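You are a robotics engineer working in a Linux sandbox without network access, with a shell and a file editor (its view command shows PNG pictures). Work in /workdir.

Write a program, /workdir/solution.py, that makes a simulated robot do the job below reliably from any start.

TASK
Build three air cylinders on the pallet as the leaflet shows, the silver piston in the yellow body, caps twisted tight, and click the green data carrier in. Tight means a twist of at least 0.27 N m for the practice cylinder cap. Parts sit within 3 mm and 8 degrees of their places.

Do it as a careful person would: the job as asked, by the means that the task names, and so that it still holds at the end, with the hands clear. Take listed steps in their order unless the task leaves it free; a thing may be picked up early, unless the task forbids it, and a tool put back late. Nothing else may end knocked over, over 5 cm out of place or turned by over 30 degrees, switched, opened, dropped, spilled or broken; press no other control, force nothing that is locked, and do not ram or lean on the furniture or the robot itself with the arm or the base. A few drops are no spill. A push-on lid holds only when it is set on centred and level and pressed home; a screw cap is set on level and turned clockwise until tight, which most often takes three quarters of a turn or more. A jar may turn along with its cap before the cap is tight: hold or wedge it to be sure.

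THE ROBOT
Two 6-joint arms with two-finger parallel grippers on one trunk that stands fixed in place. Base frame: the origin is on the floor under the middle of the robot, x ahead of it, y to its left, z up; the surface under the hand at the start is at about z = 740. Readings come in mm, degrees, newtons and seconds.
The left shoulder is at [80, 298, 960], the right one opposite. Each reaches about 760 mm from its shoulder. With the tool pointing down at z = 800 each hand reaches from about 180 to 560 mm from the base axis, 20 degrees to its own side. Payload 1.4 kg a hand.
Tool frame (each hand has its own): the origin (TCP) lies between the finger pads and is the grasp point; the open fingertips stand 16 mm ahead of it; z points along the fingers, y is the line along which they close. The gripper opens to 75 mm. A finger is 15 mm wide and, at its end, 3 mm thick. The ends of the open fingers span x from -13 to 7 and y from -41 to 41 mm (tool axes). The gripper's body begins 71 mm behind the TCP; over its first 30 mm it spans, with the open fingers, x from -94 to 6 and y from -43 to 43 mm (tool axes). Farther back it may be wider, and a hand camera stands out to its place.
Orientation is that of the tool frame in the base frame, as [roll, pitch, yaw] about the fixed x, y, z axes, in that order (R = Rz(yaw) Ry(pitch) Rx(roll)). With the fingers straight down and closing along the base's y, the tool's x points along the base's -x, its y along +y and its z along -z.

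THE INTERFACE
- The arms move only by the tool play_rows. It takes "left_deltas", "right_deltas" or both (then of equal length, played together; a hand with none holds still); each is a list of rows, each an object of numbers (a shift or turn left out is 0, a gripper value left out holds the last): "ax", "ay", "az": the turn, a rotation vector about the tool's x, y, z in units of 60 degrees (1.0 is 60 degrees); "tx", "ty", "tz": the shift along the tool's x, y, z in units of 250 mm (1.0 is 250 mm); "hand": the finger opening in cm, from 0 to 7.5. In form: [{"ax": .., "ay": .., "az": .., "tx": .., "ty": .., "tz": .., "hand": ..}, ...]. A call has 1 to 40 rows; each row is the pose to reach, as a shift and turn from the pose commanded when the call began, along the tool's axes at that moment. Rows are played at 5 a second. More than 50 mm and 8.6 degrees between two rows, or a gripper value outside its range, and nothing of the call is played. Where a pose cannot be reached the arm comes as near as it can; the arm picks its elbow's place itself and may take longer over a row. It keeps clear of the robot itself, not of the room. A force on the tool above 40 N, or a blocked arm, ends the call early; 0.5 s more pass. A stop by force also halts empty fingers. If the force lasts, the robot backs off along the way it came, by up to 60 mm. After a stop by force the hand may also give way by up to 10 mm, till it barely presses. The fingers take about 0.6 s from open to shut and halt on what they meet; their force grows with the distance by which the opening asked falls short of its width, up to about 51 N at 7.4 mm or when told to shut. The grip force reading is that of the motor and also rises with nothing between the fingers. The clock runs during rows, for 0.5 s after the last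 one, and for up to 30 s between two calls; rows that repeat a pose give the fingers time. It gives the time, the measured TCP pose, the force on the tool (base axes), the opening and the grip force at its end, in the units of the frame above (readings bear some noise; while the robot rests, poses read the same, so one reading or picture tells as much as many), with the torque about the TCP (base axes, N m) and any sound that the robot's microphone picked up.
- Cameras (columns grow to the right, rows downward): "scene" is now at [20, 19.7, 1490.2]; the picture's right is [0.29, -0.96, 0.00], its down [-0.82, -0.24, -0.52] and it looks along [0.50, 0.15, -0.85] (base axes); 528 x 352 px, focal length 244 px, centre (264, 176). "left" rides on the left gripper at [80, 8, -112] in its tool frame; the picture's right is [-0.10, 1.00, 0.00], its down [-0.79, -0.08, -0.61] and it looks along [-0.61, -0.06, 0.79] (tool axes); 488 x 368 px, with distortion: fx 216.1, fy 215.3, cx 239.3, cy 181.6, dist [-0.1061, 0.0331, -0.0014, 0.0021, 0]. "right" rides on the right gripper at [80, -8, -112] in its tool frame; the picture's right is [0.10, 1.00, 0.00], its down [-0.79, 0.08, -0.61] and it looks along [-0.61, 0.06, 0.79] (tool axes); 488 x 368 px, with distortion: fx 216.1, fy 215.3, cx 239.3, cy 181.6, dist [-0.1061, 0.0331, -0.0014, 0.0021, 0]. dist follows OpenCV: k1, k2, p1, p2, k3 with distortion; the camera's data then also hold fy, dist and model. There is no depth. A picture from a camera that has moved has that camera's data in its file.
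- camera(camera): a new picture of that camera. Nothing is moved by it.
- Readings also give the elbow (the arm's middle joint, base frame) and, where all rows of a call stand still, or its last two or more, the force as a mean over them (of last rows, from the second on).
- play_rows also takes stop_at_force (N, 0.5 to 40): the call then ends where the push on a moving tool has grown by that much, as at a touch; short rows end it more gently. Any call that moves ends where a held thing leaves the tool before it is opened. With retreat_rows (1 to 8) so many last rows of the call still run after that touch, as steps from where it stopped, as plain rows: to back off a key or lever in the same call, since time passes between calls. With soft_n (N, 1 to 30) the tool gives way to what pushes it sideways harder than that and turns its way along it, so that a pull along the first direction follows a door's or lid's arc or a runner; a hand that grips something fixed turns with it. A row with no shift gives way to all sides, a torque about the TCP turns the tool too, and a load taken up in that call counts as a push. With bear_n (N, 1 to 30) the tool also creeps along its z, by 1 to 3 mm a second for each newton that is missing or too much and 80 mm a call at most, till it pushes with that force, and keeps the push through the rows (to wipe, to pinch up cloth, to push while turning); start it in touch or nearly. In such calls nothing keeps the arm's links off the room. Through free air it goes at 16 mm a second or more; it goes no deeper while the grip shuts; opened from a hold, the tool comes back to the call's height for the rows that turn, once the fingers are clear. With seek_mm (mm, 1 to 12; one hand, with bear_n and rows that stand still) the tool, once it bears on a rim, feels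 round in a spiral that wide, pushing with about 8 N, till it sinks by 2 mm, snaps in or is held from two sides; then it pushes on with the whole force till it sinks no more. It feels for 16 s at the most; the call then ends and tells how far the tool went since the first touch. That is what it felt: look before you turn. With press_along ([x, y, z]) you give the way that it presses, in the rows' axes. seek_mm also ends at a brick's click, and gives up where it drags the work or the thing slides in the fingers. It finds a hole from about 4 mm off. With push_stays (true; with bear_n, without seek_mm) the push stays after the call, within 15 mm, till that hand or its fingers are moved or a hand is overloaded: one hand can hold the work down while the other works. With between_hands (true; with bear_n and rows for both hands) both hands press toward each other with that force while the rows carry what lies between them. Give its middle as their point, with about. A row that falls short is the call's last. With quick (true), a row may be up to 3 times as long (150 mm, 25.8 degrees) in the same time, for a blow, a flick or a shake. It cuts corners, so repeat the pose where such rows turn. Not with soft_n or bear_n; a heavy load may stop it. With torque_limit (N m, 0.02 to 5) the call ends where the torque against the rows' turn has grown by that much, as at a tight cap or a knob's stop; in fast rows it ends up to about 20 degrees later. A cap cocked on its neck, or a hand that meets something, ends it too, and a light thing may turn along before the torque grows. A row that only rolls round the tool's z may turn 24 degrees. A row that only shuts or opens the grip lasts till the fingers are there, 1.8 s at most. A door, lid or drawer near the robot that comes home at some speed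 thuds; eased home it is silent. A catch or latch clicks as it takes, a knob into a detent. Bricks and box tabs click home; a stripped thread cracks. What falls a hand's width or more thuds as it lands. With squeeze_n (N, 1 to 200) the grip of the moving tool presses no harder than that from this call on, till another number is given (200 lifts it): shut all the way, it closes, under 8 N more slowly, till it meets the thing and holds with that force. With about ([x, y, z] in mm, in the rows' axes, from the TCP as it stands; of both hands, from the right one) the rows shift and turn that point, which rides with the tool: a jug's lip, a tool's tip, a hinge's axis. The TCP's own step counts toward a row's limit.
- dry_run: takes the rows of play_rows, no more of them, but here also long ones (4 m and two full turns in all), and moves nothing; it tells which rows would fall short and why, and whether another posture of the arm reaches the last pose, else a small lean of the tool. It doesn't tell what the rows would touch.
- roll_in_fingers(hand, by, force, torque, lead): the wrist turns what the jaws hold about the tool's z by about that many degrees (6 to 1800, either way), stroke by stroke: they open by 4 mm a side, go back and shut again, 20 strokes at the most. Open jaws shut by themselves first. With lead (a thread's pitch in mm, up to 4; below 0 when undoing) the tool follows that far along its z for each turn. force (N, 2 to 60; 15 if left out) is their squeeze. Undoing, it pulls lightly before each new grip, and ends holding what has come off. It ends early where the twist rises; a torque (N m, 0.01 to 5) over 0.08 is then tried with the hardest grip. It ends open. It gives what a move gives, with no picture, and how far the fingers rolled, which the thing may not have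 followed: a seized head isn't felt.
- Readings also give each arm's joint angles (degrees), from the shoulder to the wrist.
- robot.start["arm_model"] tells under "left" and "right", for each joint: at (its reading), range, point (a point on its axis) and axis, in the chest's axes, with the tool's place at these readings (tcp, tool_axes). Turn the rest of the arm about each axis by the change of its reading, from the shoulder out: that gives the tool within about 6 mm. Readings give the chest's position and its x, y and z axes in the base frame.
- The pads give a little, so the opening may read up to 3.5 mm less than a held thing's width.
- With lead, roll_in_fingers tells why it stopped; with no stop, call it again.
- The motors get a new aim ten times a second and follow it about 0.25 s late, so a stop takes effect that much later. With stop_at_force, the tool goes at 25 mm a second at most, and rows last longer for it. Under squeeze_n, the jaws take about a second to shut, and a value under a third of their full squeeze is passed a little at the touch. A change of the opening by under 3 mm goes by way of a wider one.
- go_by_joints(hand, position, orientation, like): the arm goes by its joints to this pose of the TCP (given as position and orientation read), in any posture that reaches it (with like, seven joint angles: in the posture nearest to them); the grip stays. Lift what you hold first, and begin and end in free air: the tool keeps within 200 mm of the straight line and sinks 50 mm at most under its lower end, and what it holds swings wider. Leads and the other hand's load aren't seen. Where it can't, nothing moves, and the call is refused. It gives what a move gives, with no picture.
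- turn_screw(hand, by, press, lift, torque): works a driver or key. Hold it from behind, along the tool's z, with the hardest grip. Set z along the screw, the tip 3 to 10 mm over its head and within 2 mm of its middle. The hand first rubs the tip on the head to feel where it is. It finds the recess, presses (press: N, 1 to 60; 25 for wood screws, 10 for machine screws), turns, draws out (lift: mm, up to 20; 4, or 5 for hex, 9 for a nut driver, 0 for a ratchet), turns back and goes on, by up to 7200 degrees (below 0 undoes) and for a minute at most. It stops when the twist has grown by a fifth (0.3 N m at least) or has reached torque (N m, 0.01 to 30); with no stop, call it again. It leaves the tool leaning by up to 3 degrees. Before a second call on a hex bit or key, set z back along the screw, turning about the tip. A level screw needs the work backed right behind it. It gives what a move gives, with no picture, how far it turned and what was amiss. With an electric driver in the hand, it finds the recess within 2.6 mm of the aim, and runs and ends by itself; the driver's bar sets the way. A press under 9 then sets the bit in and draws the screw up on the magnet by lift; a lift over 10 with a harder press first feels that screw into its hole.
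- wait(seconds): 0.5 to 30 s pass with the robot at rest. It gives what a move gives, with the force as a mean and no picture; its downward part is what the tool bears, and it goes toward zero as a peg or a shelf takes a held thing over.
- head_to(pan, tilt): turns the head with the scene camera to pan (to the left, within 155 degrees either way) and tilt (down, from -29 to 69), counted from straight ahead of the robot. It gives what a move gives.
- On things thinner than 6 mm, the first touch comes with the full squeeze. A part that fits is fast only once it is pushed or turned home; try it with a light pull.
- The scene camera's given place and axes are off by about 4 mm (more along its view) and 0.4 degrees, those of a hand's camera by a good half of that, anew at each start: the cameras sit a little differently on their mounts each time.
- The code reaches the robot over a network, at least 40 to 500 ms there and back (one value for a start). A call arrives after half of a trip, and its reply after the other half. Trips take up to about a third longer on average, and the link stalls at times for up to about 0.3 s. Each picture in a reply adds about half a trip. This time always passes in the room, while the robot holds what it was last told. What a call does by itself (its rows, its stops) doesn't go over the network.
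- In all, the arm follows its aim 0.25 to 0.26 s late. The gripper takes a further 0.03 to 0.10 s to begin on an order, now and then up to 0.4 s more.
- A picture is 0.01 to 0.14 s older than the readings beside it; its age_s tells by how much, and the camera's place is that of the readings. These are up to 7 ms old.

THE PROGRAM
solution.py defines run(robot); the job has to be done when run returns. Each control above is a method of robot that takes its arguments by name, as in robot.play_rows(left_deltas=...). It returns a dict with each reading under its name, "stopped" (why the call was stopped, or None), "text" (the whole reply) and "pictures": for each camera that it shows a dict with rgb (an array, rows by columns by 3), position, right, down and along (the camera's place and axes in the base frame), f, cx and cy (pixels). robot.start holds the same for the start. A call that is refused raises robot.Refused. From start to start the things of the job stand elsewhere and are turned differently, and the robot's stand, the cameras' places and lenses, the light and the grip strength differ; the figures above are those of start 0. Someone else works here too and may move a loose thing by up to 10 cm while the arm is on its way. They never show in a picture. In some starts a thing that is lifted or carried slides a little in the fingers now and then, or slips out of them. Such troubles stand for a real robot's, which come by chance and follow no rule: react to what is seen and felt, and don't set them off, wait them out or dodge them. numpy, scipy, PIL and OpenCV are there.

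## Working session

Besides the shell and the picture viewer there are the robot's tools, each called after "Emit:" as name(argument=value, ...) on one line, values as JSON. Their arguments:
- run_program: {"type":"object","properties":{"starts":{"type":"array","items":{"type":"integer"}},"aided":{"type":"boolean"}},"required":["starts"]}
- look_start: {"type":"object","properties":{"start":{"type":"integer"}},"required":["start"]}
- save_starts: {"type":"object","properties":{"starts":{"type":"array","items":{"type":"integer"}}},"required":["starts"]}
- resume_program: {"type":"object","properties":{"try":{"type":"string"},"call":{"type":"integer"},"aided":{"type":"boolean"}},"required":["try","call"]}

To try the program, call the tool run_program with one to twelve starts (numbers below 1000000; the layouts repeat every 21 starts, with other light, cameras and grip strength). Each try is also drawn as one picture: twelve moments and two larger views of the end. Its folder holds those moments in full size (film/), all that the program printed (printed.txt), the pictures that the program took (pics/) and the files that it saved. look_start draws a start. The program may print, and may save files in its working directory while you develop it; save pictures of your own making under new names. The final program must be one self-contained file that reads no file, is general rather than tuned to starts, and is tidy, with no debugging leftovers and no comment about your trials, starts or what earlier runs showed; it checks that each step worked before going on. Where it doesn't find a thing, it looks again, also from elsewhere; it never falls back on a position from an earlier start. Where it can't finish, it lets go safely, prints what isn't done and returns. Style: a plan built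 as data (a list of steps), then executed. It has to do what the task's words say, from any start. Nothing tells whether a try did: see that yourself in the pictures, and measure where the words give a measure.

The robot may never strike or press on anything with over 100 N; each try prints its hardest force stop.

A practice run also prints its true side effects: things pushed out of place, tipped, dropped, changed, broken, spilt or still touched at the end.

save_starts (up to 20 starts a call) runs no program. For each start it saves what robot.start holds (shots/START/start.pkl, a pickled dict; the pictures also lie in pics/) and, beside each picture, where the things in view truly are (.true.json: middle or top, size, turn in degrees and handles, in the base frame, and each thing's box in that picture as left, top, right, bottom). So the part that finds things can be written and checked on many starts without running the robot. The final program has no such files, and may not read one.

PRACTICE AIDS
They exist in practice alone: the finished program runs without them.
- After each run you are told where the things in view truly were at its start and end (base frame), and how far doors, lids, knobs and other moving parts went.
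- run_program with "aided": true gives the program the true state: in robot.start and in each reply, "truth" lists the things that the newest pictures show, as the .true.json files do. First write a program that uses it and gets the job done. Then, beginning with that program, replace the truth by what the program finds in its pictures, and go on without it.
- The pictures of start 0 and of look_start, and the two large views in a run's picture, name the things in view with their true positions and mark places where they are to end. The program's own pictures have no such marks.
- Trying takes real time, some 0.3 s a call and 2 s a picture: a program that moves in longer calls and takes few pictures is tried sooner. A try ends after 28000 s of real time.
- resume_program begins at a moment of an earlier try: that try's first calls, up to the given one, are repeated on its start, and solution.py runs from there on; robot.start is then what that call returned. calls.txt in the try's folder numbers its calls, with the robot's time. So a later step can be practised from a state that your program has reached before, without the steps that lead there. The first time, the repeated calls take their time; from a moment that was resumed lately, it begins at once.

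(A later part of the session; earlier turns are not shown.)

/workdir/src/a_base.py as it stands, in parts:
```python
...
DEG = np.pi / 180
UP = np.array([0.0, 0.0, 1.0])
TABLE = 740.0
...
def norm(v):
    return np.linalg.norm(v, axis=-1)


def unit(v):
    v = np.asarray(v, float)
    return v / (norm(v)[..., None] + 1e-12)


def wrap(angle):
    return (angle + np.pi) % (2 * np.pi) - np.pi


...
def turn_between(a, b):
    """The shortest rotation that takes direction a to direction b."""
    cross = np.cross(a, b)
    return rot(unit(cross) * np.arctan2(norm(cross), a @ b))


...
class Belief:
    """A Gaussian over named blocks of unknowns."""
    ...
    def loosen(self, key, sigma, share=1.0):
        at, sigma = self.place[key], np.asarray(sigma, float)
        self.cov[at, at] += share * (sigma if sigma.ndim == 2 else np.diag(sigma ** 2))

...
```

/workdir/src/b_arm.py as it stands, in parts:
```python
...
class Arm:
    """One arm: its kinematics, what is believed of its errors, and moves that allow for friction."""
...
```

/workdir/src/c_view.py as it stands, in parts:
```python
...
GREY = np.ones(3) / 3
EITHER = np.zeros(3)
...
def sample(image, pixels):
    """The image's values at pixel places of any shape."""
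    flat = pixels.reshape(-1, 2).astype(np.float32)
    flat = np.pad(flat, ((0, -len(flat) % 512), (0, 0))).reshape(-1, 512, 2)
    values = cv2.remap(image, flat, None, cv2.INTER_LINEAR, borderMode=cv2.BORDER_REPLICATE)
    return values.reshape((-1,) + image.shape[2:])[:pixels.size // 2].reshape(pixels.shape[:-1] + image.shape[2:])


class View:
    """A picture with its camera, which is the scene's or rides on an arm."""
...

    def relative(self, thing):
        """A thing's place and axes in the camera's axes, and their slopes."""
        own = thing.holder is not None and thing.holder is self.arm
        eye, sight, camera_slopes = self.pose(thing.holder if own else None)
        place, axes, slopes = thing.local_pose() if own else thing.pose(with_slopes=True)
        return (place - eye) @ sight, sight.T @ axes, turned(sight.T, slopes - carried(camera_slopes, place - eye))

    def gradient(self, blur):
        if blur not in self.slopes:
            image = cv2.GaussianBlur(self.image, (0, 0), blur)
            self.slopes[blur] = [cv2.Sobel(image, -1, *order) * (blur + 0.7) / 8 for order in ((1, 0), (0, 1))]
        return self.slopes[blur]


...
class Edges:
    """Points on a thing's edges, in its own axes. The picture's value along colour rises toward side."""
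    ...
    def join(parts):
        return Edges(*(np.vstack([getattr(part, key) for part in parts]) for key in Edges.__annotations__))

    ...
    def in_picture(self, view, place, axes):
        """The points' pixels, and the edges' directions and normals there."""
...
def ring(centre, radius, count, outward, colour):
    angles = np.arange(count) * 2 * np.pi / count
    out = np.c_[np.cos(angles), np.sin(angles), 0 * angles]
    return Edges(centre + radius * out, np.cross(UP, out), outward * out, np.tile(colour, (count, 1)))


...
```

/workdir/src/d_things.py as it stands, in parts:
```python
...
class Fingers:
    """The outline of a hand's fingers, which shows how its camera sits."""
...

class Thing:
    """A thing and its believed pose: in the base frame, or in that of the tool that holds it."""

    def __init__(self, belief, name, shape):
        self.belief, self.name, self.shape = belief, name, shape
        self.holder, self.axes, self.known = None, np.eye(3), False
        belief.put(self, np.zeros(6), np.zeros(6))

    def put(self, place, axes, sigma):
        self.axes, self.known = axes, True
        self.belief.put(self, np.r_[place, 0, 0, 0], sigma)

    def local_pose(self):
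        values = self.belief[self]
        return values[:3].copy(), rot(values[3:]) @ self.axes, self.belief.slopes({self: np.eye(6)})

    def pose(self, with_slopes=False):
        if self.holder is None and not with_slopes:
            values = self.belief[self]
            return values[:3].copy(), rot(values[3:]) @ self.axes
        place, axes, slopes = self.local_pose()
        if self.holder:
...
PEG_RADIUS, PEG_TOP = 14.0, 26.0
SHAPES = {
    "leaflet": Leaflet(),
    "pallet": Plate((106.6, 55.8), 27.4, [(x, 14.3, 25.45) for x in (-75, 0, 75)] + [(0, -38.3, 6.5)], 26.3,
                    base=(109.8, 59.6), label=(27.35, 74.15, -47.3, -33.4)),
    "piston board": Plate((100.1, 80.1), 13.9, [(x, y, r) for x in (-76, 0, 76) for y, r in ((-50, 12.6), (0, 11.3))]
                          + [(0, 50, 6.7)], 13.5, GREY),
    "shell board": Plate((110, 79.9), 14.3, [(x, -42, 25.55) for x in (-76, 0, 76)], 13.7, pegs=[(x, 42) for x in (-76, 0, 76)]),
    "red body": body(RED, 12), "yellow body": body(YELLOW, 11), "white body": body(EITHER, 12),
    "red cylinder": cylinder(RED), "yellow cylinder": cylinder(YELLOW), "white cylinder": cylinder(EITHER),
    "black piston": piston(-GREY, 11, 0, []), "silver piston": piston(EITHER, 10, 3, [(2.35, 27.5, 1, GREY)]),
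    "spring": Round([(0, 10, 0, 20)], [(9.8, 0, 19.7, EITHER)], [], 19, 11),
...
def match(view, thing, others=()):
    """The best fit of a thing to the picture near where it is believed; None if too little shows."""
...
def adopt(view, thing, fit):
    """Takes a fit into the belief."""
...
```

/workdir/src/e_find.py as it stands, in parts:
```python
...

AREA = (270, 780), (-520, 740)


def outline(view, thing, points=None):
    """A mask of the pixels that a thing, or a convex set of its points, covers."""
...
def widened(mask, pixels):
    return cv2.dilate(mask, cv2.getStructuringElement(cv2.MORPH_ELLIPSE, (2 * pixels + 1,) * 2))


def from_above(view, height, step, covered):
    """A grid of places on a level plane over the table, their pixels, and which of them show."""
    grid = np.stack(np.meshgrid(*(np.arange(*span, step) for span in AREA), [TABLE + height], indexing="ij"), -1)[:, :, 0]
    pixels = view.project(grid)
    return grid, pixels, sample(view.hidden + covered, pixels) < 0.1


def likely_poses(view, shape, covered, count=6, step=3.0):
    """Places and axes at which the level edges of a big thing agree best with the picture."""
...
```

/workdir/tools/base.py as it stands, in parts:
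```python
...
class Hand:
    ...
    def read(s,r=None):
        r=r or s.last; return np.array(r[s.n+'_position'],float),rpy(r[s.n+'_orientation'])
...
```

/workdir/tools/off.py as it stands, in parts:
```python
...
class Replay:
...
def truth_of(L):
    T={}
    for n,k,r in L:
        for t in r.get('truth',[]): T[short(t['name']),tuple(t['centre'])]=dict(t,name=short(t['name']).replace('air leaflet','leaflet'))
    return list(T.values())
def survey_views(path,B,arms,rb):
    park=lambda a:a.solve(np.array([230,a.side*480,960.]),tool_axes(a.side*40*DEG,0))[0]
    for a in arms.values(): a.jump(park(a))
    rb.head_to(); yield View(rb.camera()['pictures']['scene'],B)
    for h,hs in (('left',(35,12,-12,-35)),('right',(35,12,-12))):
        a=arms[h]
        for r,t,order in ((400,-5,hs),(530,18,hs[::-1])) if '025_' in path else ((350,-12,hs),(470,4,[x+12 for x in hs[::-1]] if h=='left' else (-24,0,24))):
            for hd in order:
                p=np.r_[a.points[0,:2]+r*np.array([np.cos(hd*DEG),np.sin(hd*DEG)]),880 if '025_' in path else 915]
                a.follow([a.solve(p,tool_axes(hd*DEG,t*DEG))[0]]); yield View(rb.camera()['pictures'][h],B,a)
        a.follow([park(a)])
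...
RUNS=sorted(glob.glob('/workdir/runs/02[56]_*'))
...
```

```bash
cd /workdir && python - <<'E'
s=open('src/d_things.py').read()
a=s.index('class Thing:'); b=s.index('    def put(self, place, axes, sigma)')
s=s[:a]+'''class Thing:
    """A thing and its believed pose: in the base frame, or in that of the tool that holds it."""

    def __init__(self, belief, name):
        self.belief, self.name = belief, name
        self.holder, self.seat, self.axes, self.known = None, None, np.eye(3), False
        self.sightings, self.shine, self.coils = 0.0, 0.0, 0.0
        belief.put(self, np.zeros(6), np.zeros(6))

    @property
    def shape(self):
        return SHAPES[self.name]

'''+s[b:]
open('src/d_things.py','w').write(s)
s=open('src/e_find.py').read()
s=s.replace('AREA = (270, 780), (-520, 740)\n','''AREA = (270, 780), (-520, 740)
HUES = {"red body": (0, 20), "yellow body": (47, 22), "carrier": (135, 40), "cap": (213, 25)}
LYING = [np.array([np.cos(yaw), np.sin(yaw), 0]) for yaw in np.arange(0, 360, 15) * DEG]
''')
s+='''

def sightings(view, covered, busy, step=1.5):
    """Names and pixels of what look like parts. Only strong colours count where the picture is busy anyway.
    Small grey parts are all called springs, with a figure for their shine."""
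    grid, pixels, shows = from_above(view, 12, step, covered)
    shows &= norm(grid - view.pose()[0]) < 430
    plain = shows & (sample(busy, pixels) == 0)
    found = []

    def mean(values, radius, where):
        disc = cv2.getStructuringElement(cv2.MORPH_ELLIPSE, (2 * int(radius / step) + 1,) * 2).astype(np.float32)
        total, count = (cv2.filter2D(np.float32(v), -1, disc / disc.sum()) for v in (values * where, where))
        return total / (count + 0.15) * (count > 0.5)

    def collect(name, merit, least, shine=None):
        radius, merit = SHAPES[name].radius, cv2.GaussianBlur(merit, (0, 0), 1.5)
        while merit.max() > least:
            at = np.unravel_index(merit.argmax(), merit.shape)
            distance = norm(grid - grid[at])
            found.append((name, pixels[at], 0 if shine is None else shine[at]))
            merit[distance < 1.5 * radius + 8] = 0
            plain[distance < 1.3 * radius + 5] = False

    hue, saturation, value = np.moveaxis(sample(cv2.cvtColor(view.image, cv2.COLOR_RGB2HSV), pixels), -1, 0)
    for name, (middle, spread) in HUES.items():
        coloured = (abs((hue - middle + 180) % 360 - 180) < spread) & (saturation > 0.42) & (value > 0.2)
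        collect(name, mean(coloured, SHAPES[name].radius, shows), 0.35)
        plain &= widened(np.uint8(coloured), 2) == 0

    light = np.log(view.image.mean(2) + 0.03)
    detail = sample(cv2.GaussianBlur(abs(light - cv2.GaussianBlur(light, (0, 0), 2)), (0, 0), 1), pixels)
    light = sample(light, pixels)
    around = cv2.GaussianBlur(light * plain, (0, 0), 25) / (cv2.GaussianBlur(np.float32(plain), (0, 0), 25) + 1e-4)
    light -= cv2.medianBlur(np.uint8(np.clip(np.where(plain, light, around) * 150 + 160, 0, 255)), 41) / 150 - 160 / 150
    collect("black piston", mean(np.maximum(-light, 0), 11, plain), 0.55)
    plain &= widened(np.uint8(light < -1.0), 2) == 0
    collect("white body", mean(np.minimum(detail, 0.08), 24, plain), 0.036)
    collect("spring", mean(detail, 11, plain) - 0.5 * mean(detail, 24, plain), 0.018, mean(light, 11, plain) / mean(detail, 11, plain).clip(0.01) + 2.4)
    return found


def coil_merits(view, middle):
    """How well the wires in the picture agree with a spring that stands, or lies in each of the ways LYING."""
    light = np.log(view.image.mean(2) + 0.03)
    down, right = np.gradient(light - cv2.GaussianBlur(light, (0, 0), 2.5))
    size = np.hypot(right, down) + 1e-6
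    grain = cv2.GaussianBlur(np.stack([(right ** 2 - down ** 2) / size, 2 * right * down / size, size], -1), (0, 0), 1.2)
    eye, sight, _ = view.pose()
    coils = Edges.join([ring(z * UP, 9.2, 20, 1, EITHER) for z in np.linspace(-9, 9, 7)])
    shifts = np.mgrid[-4:5:2, -4:5:2].reshape(2, -1, 1).transpose(1, 2, 0) * view.focal / norm(middle - eye)
    merits = []
    for axis in [UP] + LYING:
        pixels, _, normals = coils.in_picture(view, (middle - eye) @ sight, sight.T @ turn_between(UP, axis))
        values, (x, y) = sample(grain, pixels + shifts), normals.T
        merits.append(((values[..., 0] * (x * x - y * y) + values[..., 1] * 2 * x * y) / (values[..., 2] + 0.02)).mean(1).max())
    return np.array(merits)
'''
open('src/e_find.py','w').write(s)
E
cat > src/f_world.py <<'E'


# ---------------------------------------------------------------- what is where

STOCK = {"red body": 1, "yellow body": 1, "white body": 1, "black piston": 2, "silver piston": 1, "spring": 3,
         "cap": 3, "carrier": 1}
GREY_PARTS = "spring", "silver piston"
ANYWHERE = np.array([40, 40, 0, 0, 0, 0])


class World:
    """The robot's arms and all that it has seen."""

    def __init__(self, robot):
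        self.robot, self.belief = robot, Belief()
        self.belief.put("scene", np.zeros(6), np.r_[4, 4, 4, [0.4 * DEG] * 3])
        self.arms = [Arm(robot, self.belief, name) for name in ("left", "right")]
        self.fixtures = [Thing(self.belief, name) for name in ("leaflet", "pallet", "piston board", "shell board")]
        self.pallet, self.parts = self.fixtures[1], []
        for arm in self.arms:
            view, fingers = View(robot.start["pictures"][arm.name], self.belief, arm), Fingers(arm)
            view.hidden[:] = 0
            fit = match(view, fingers)
            if fit and fit.quality > 0.4:
                adopt(view, fingers, fit)

    @property
    def things(self):
        return [thing for thing in self.fixtures + self.parts if thing.known]

    def loose(self, *names):
        """The parts of some kinds that are neither held nor in their places, the surest first."""
        parts = [part for part in self.parts if part.known and not part.holder and not part.seat]
        return sorted((part for part in parts if part.name in names or not names), key=lambda part: -part.sightings)

    def cover(self, view, things, margin):
        return sum((widened(outline(view, thing), margin) for thing in things), np.zeros(view.hidden.shape, np.uint8))

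    # -- things that are known

    def track(self, view, thing, quality=0.42):
        """Fits a thing where it is believed to be, and tells whether it is there."""
        fit = match(view, thing, self.things)
        there = bool(fit and fit.quality > quality and fit.surprise < 25)
        if there:
            adopt(view, thing, fit)
        return there

    def track_plates(self, view):
        for plate in self.fixtures[1:]:
            if plate.known and (view.arm is None or norm(view.relative(plate)[0]) < 400):
                fit = match(view, plate, self.things)
                if fit and fit.count > 70 and fit.quality > 0.5 and fit.surprise < 25:
                    adopt(view, plate, fit)
                elif fit and fit.count > 70 and view.arm:
                    self.find_fixture(view, plate)

    def look(self, arm):
        """A new picture from a hand's camera, which first shows where the hand is."""
        view = View(self.robot.camera(camera=arm.name)["pictures"][arm.name], self.belief, arm)
        self.track_plates(view)
        return view

    # -- things that are not

    def find_fixture(self, view, thing):
        """Searches the whole picture for a big thing; it stays as it was unless the find is clear."""
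        others = [other for other in self.things if other is not thing and (other.seat is None or thing is not self.pallet)]
        trial, fits = self.spare(thing.name), []
        for place, axes in likely_poses(view, thing.shape, self.cover(view, others, 2)):
            trial.put(place, axes, np.array([4, 4, 0, 0, 0, 2 * DEG]) * ([1, 1, 1, 1, 1, 1] if isinstance(thing.shape, Plate) else [4, 4, 1, 1, 1, 1]))
            fit = match(view, trial, others)
            if fit and fit.count > 90:
                fits.append((fit.quality * fit.count ** 0.25, place, axes, fit))
        trial.known = False
        fits.sort(key=lambda entry: -entry[0])
        if fits and fits[0][3].quality > 0.55:
            merit, place, axes, fit = fits[0]
            if not any(entry[0] > 0.92 * merit and entry[2][:, 0] @ axes[:, 0] < 0.5 for entry in fits):
                thing.put(place, axes, [40, 40, 0.05, 0, 0, 20 * DEG])
                adopt(view, thing, fit)
                for part in self.parts:
                    if part.known and part.seat is not None and not part.holder and thing is self.pallet:
                        part.put(*self.on_pallet(part.seat), [1.5, 1.5, 0.3, 0, 0, 0])

    def on_pallet(self, seat):
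        place, axes = self.pallet.pose()
        return place + axes @ seat, axes

    def spare(self, name):
        """A fresh thing, in the room of a forgotten one if there is any."""
        part = next((part for part in self.parts if not part.known), None)
        if part is None:
            self.parts.append(Thing(self.belief, name))
            return self.parts[-1]
        part.__init__(self.belief, name)
        return part

    def support(self, place, name):
        """The height on which a part rests at a place, and the doubt about it."""
        for plate in self.fixtures[1:]:
            origin, axes = plate.pose()
            spot = ((place - origin) @ axes)[:2]
            if plate.known and (abs(spot) < plate.shape.half).all():
                if name == "cap" and any(norm(spot - peg) < 20 for peg in plate.shape.pegs):
                    return TABLE + PEG_TOP - 4, 0.5
                if any(norm(spot - pocket[:2]) < pocket[2] - SHAPES[name].radius + 10 for pocket in plate.shape.pockets):
                    return TABLE + plate.shape.top - 3.5, 2.0
                return TABLE + plate.shape.top, 0.5
        return TABLE, 0.05

    def rest(self, part, view, pixel, axis):
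        """Puts a part where a pixel of its middle shows it, resting with its axis in a given direction."""
        eye, ray = view.pose()[0], view.ray(pixel)
        axes = turn_between(UP, axis) if axis[2] > -0.9 else np.diag([1.0, -1, -1])
        middle = axis * part.shape.top / 2
        height = middle[2] - (part.shape.hull @ axes[2]).min()
        for level in (PEG_TOP - 4, 14, 0):
            place = eye + ray * (TABLE + level + height - eye[2]) / ray[2]
            level, doubt = self.support(place, part.name)
            if level > TABLE:
                break
        spread, across = np.diag([4.0, 4.0, doubt, 0, 0, 0]) ** 2, np.cross(axis, UP)
        spread[5, 5] = (8 * DEG * norm(across)) ** 2
        part.put(eye + ray * (level + height - eye[2]) / ray[2] - middle, axes, spread)

    def settle(self, part, view, pixel):
        """Finds out how a part rests that shows at a pixel; tells whether it fits there at all."""
        def tried(axis):
            self.rest(part, view, pixel, axis)
            fit = match(view, part, self.things)
            return (fit.quality * (1 - 0.004 * fit.surprise) if fit else 0), fit, axis

        if part.name == "spring":
            best = tried(([UP] + LYING)[np.argmax(part.coils)])
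        else:
            best = tried(UP)
            if best[0] < 0.55 and part.name not in GREY_PARTS and norm(view.relative(part)[0]) < 300:
                droop = UP * (-0.26 if "piston" in part.name else 0)
                other = max((tried(unit(axis + droop)) for axis in LYING[::2] + [-UP]), key=lambda entry: entry[0])
                best = other if other[0] > best[0] + 0.15 else best
        self.rest(part, view, pixel, best[2])
        if best[0] > 0.4:
            self.belief.loosen(part, ANYWHERE)
            adopt(view, part, best[1])
        return best[0] > 0.4

    def busy(self, view):
        """The pixels in which the plates have edges of their own."""
        mask = np.zeros(view.hidden.shape, np.uint8)
        for plate in self.fixtures[1:]:
            if plate.known:
                shape = plate.shape
                face = np.array([(x * (shape.half[0] - 16), y * (shape.half[1] - 16), shape.top) for x in (-1, 1) for y in (-1, 1)])
                mask |= widened(outline(view, plate), 3) & ~outline(view, plate, face)
                marks = [ring(np.array([x, y, shape.top]), r + 3, 16, 1, GREY).points for x, y, r in shape.pockets]
                marks += [np.vstack([ring(np.r_[peg, z], PEG_RADIUS + 5, 12, 1, GREY).points for z in (shape.top, PEG_TOP)])
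                          for peg in shape.pegs]
                if shape.label:
                    marks.append(np.array([(x, y, shape.top) for x in shape.label[:2] for y in shape.label[2:]]))
                for points in marks:
                    mask |= widened(outline(view, plate, points), 3)
        return mask

    def observe(self, view):
        """Brings what is known of all loose things in line with a picture."""
        for thing in self.fixtures[1 if view.arm else 0:]:
            if not thing.known:
                self.find_fixture(view, thing)
        if view.arm is None:
            return
        taken = [thing for thing in self.things if thing.holder or thing.seat is not None or thing.name == "leaflet"]
        covered, unseen = self.cover(view, taken, 6), self.loose()
        for name, pixel, shine in sightings(view, covered, self.busy(view)):
            eye, ray = view.pose()[0], view.ray(pixel)
            def aside(part):
                return norm(np.cross(part.middle() - eye, ray))
            kin = [part for part in unseen if (part.name in GREY_PARTS if name == "spring" else part.name == name)
                   and aside(part) < 8 + 0.7 * part.shape.radius]
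            part = min(kin, key=aside) if kin else self.spare(name)
            before = part.name, np.argmax(part.coils)
            if name == "spring":
                if not kin:
                    self.rest(part, view, pixel, UP)
                part.shine += np.clip(shine, -1.5, 1.5)
                part.coils += coil_merits(view, part.middle()) * (250 / norm(part.middle() - eye)) ** 2
                part.name = GREY_PARTS[int(part.shine > 0)]
            if kin:
                unseen.remove(part)
            if kin and before == (part.name, np.argmax(part.coils)) and self.track(view, part, 0.5):
                part.sightings += 1
            elif not kin or part.sightings < 2 or before != (part.name, np.argmax(part.coils)) or aside(part) > 7:
                fits = self.settle(part, view, pixel)
                part.sightings += 1 if fits else 0.3
                part.known = fits or bool(kin) or name not in ("white body", "black piston")
        for part in unseen:
            mask = outline(view, part)
            others = self.cover(view, [thing for thing in self.things if thing is not part], 2)
            if mask.any() and not (mask * (view.hidden + others)).any() and norm(view.relative(part)[0]) < 350:
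                part.sightings = min(part.sightings, 2) - 1
                part.known = part.sightings > 0
E
python - <<'E'
s=open('/workdir/src/c_view.py').read()
s=s.replace('''    def relative(self, thing):''','''    def ray(self, pixel):
        """The direction in which a pixel looks."""
        point = np.r_[(pixel - self.centre) / self.focal, 1]
        for _ in range(8):
            point[:2] += (pixel - self.pixels(point)) / self.focal
        return self.pose()[1] @ unit(point)

    def relative(self, thing):''')
open('/workdir/src/c_view.py','w').write(s)
E
cat > tmp/t5.py <<'E'
exec(open('/workdir/tools/off.py').read())
sel=sys.argv[1:]
for path in RUNS:
    if sel and path[-2:] not in sel: continue
    rb=Replay(path); w=World(rb); T=truth_of(rb.L); t0=time.time(); when={}
    for i,v in enumerate(survey_views(path,w.belief,{a.name:a for a in w.arms},rb)):
        w.track_plates(v); w.observe(v)
        for f in w.fixtures:
            if f.known: when.setdefault(f.name,i)
    o=''; used=set()
    for t in T:
        if t['name'] not in SHAPES: continue
        c=[th for th in w.things if th.name==t['name']]
        th=min(c,key=lambda th:norm(th.middle()-t['centre'])) if c else None
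        if t['name']=='leaflet': o+='' if th else ' NOLEAF'; used.add(th); continue
        e=th.middle()-t['centre'] if th else np.full(3,999); A=th.pose()[1] if th else None
        if norm(e[:2])>15: o+=' MISS %s%s'%(t['name'],t['centre'][:2]); continue
        used.add(th)
        if isinstance(th.shape,Plate):
            if abs(wrap(np.arctan2(A[1,0],A[0,0])-t['yaw']*DEG))>3*DEG: o+=' YAW '+th.name
        elif (A[2,2]<.9)!=bool(t['tilt']): o+=' POSTURE %s%s'%(th.name,t['centre'][:2])
        elif abs(e[2])>2 or norm(e)>9: o+=' OFF %s%s'%(th.name,e.round())
    for th in w.things:
        if th not in used: o+=' FALSE %s%s s%.1f'%(th.name,th.middle().round(),th.sightings)
    print(path[-2:],list(when.values()),o,'%.0fs'%(time.time()-t0),flush=True)
E
(python tmp/t5.py 22 23 25 27 28 36 42 43 44 > tmp/o1.txt 2>&1 &  python tmp/t5.py 45 46 47 48 49 50 51 52 > tmp/o2.txt 2>&1; wait); cut -c1-420 tmp/o1.txt tmp/o2.txt
```

```text
Still running in the background as job /tmp/bash_jobs.1000/60fef826a6cc (pid 4622).
```

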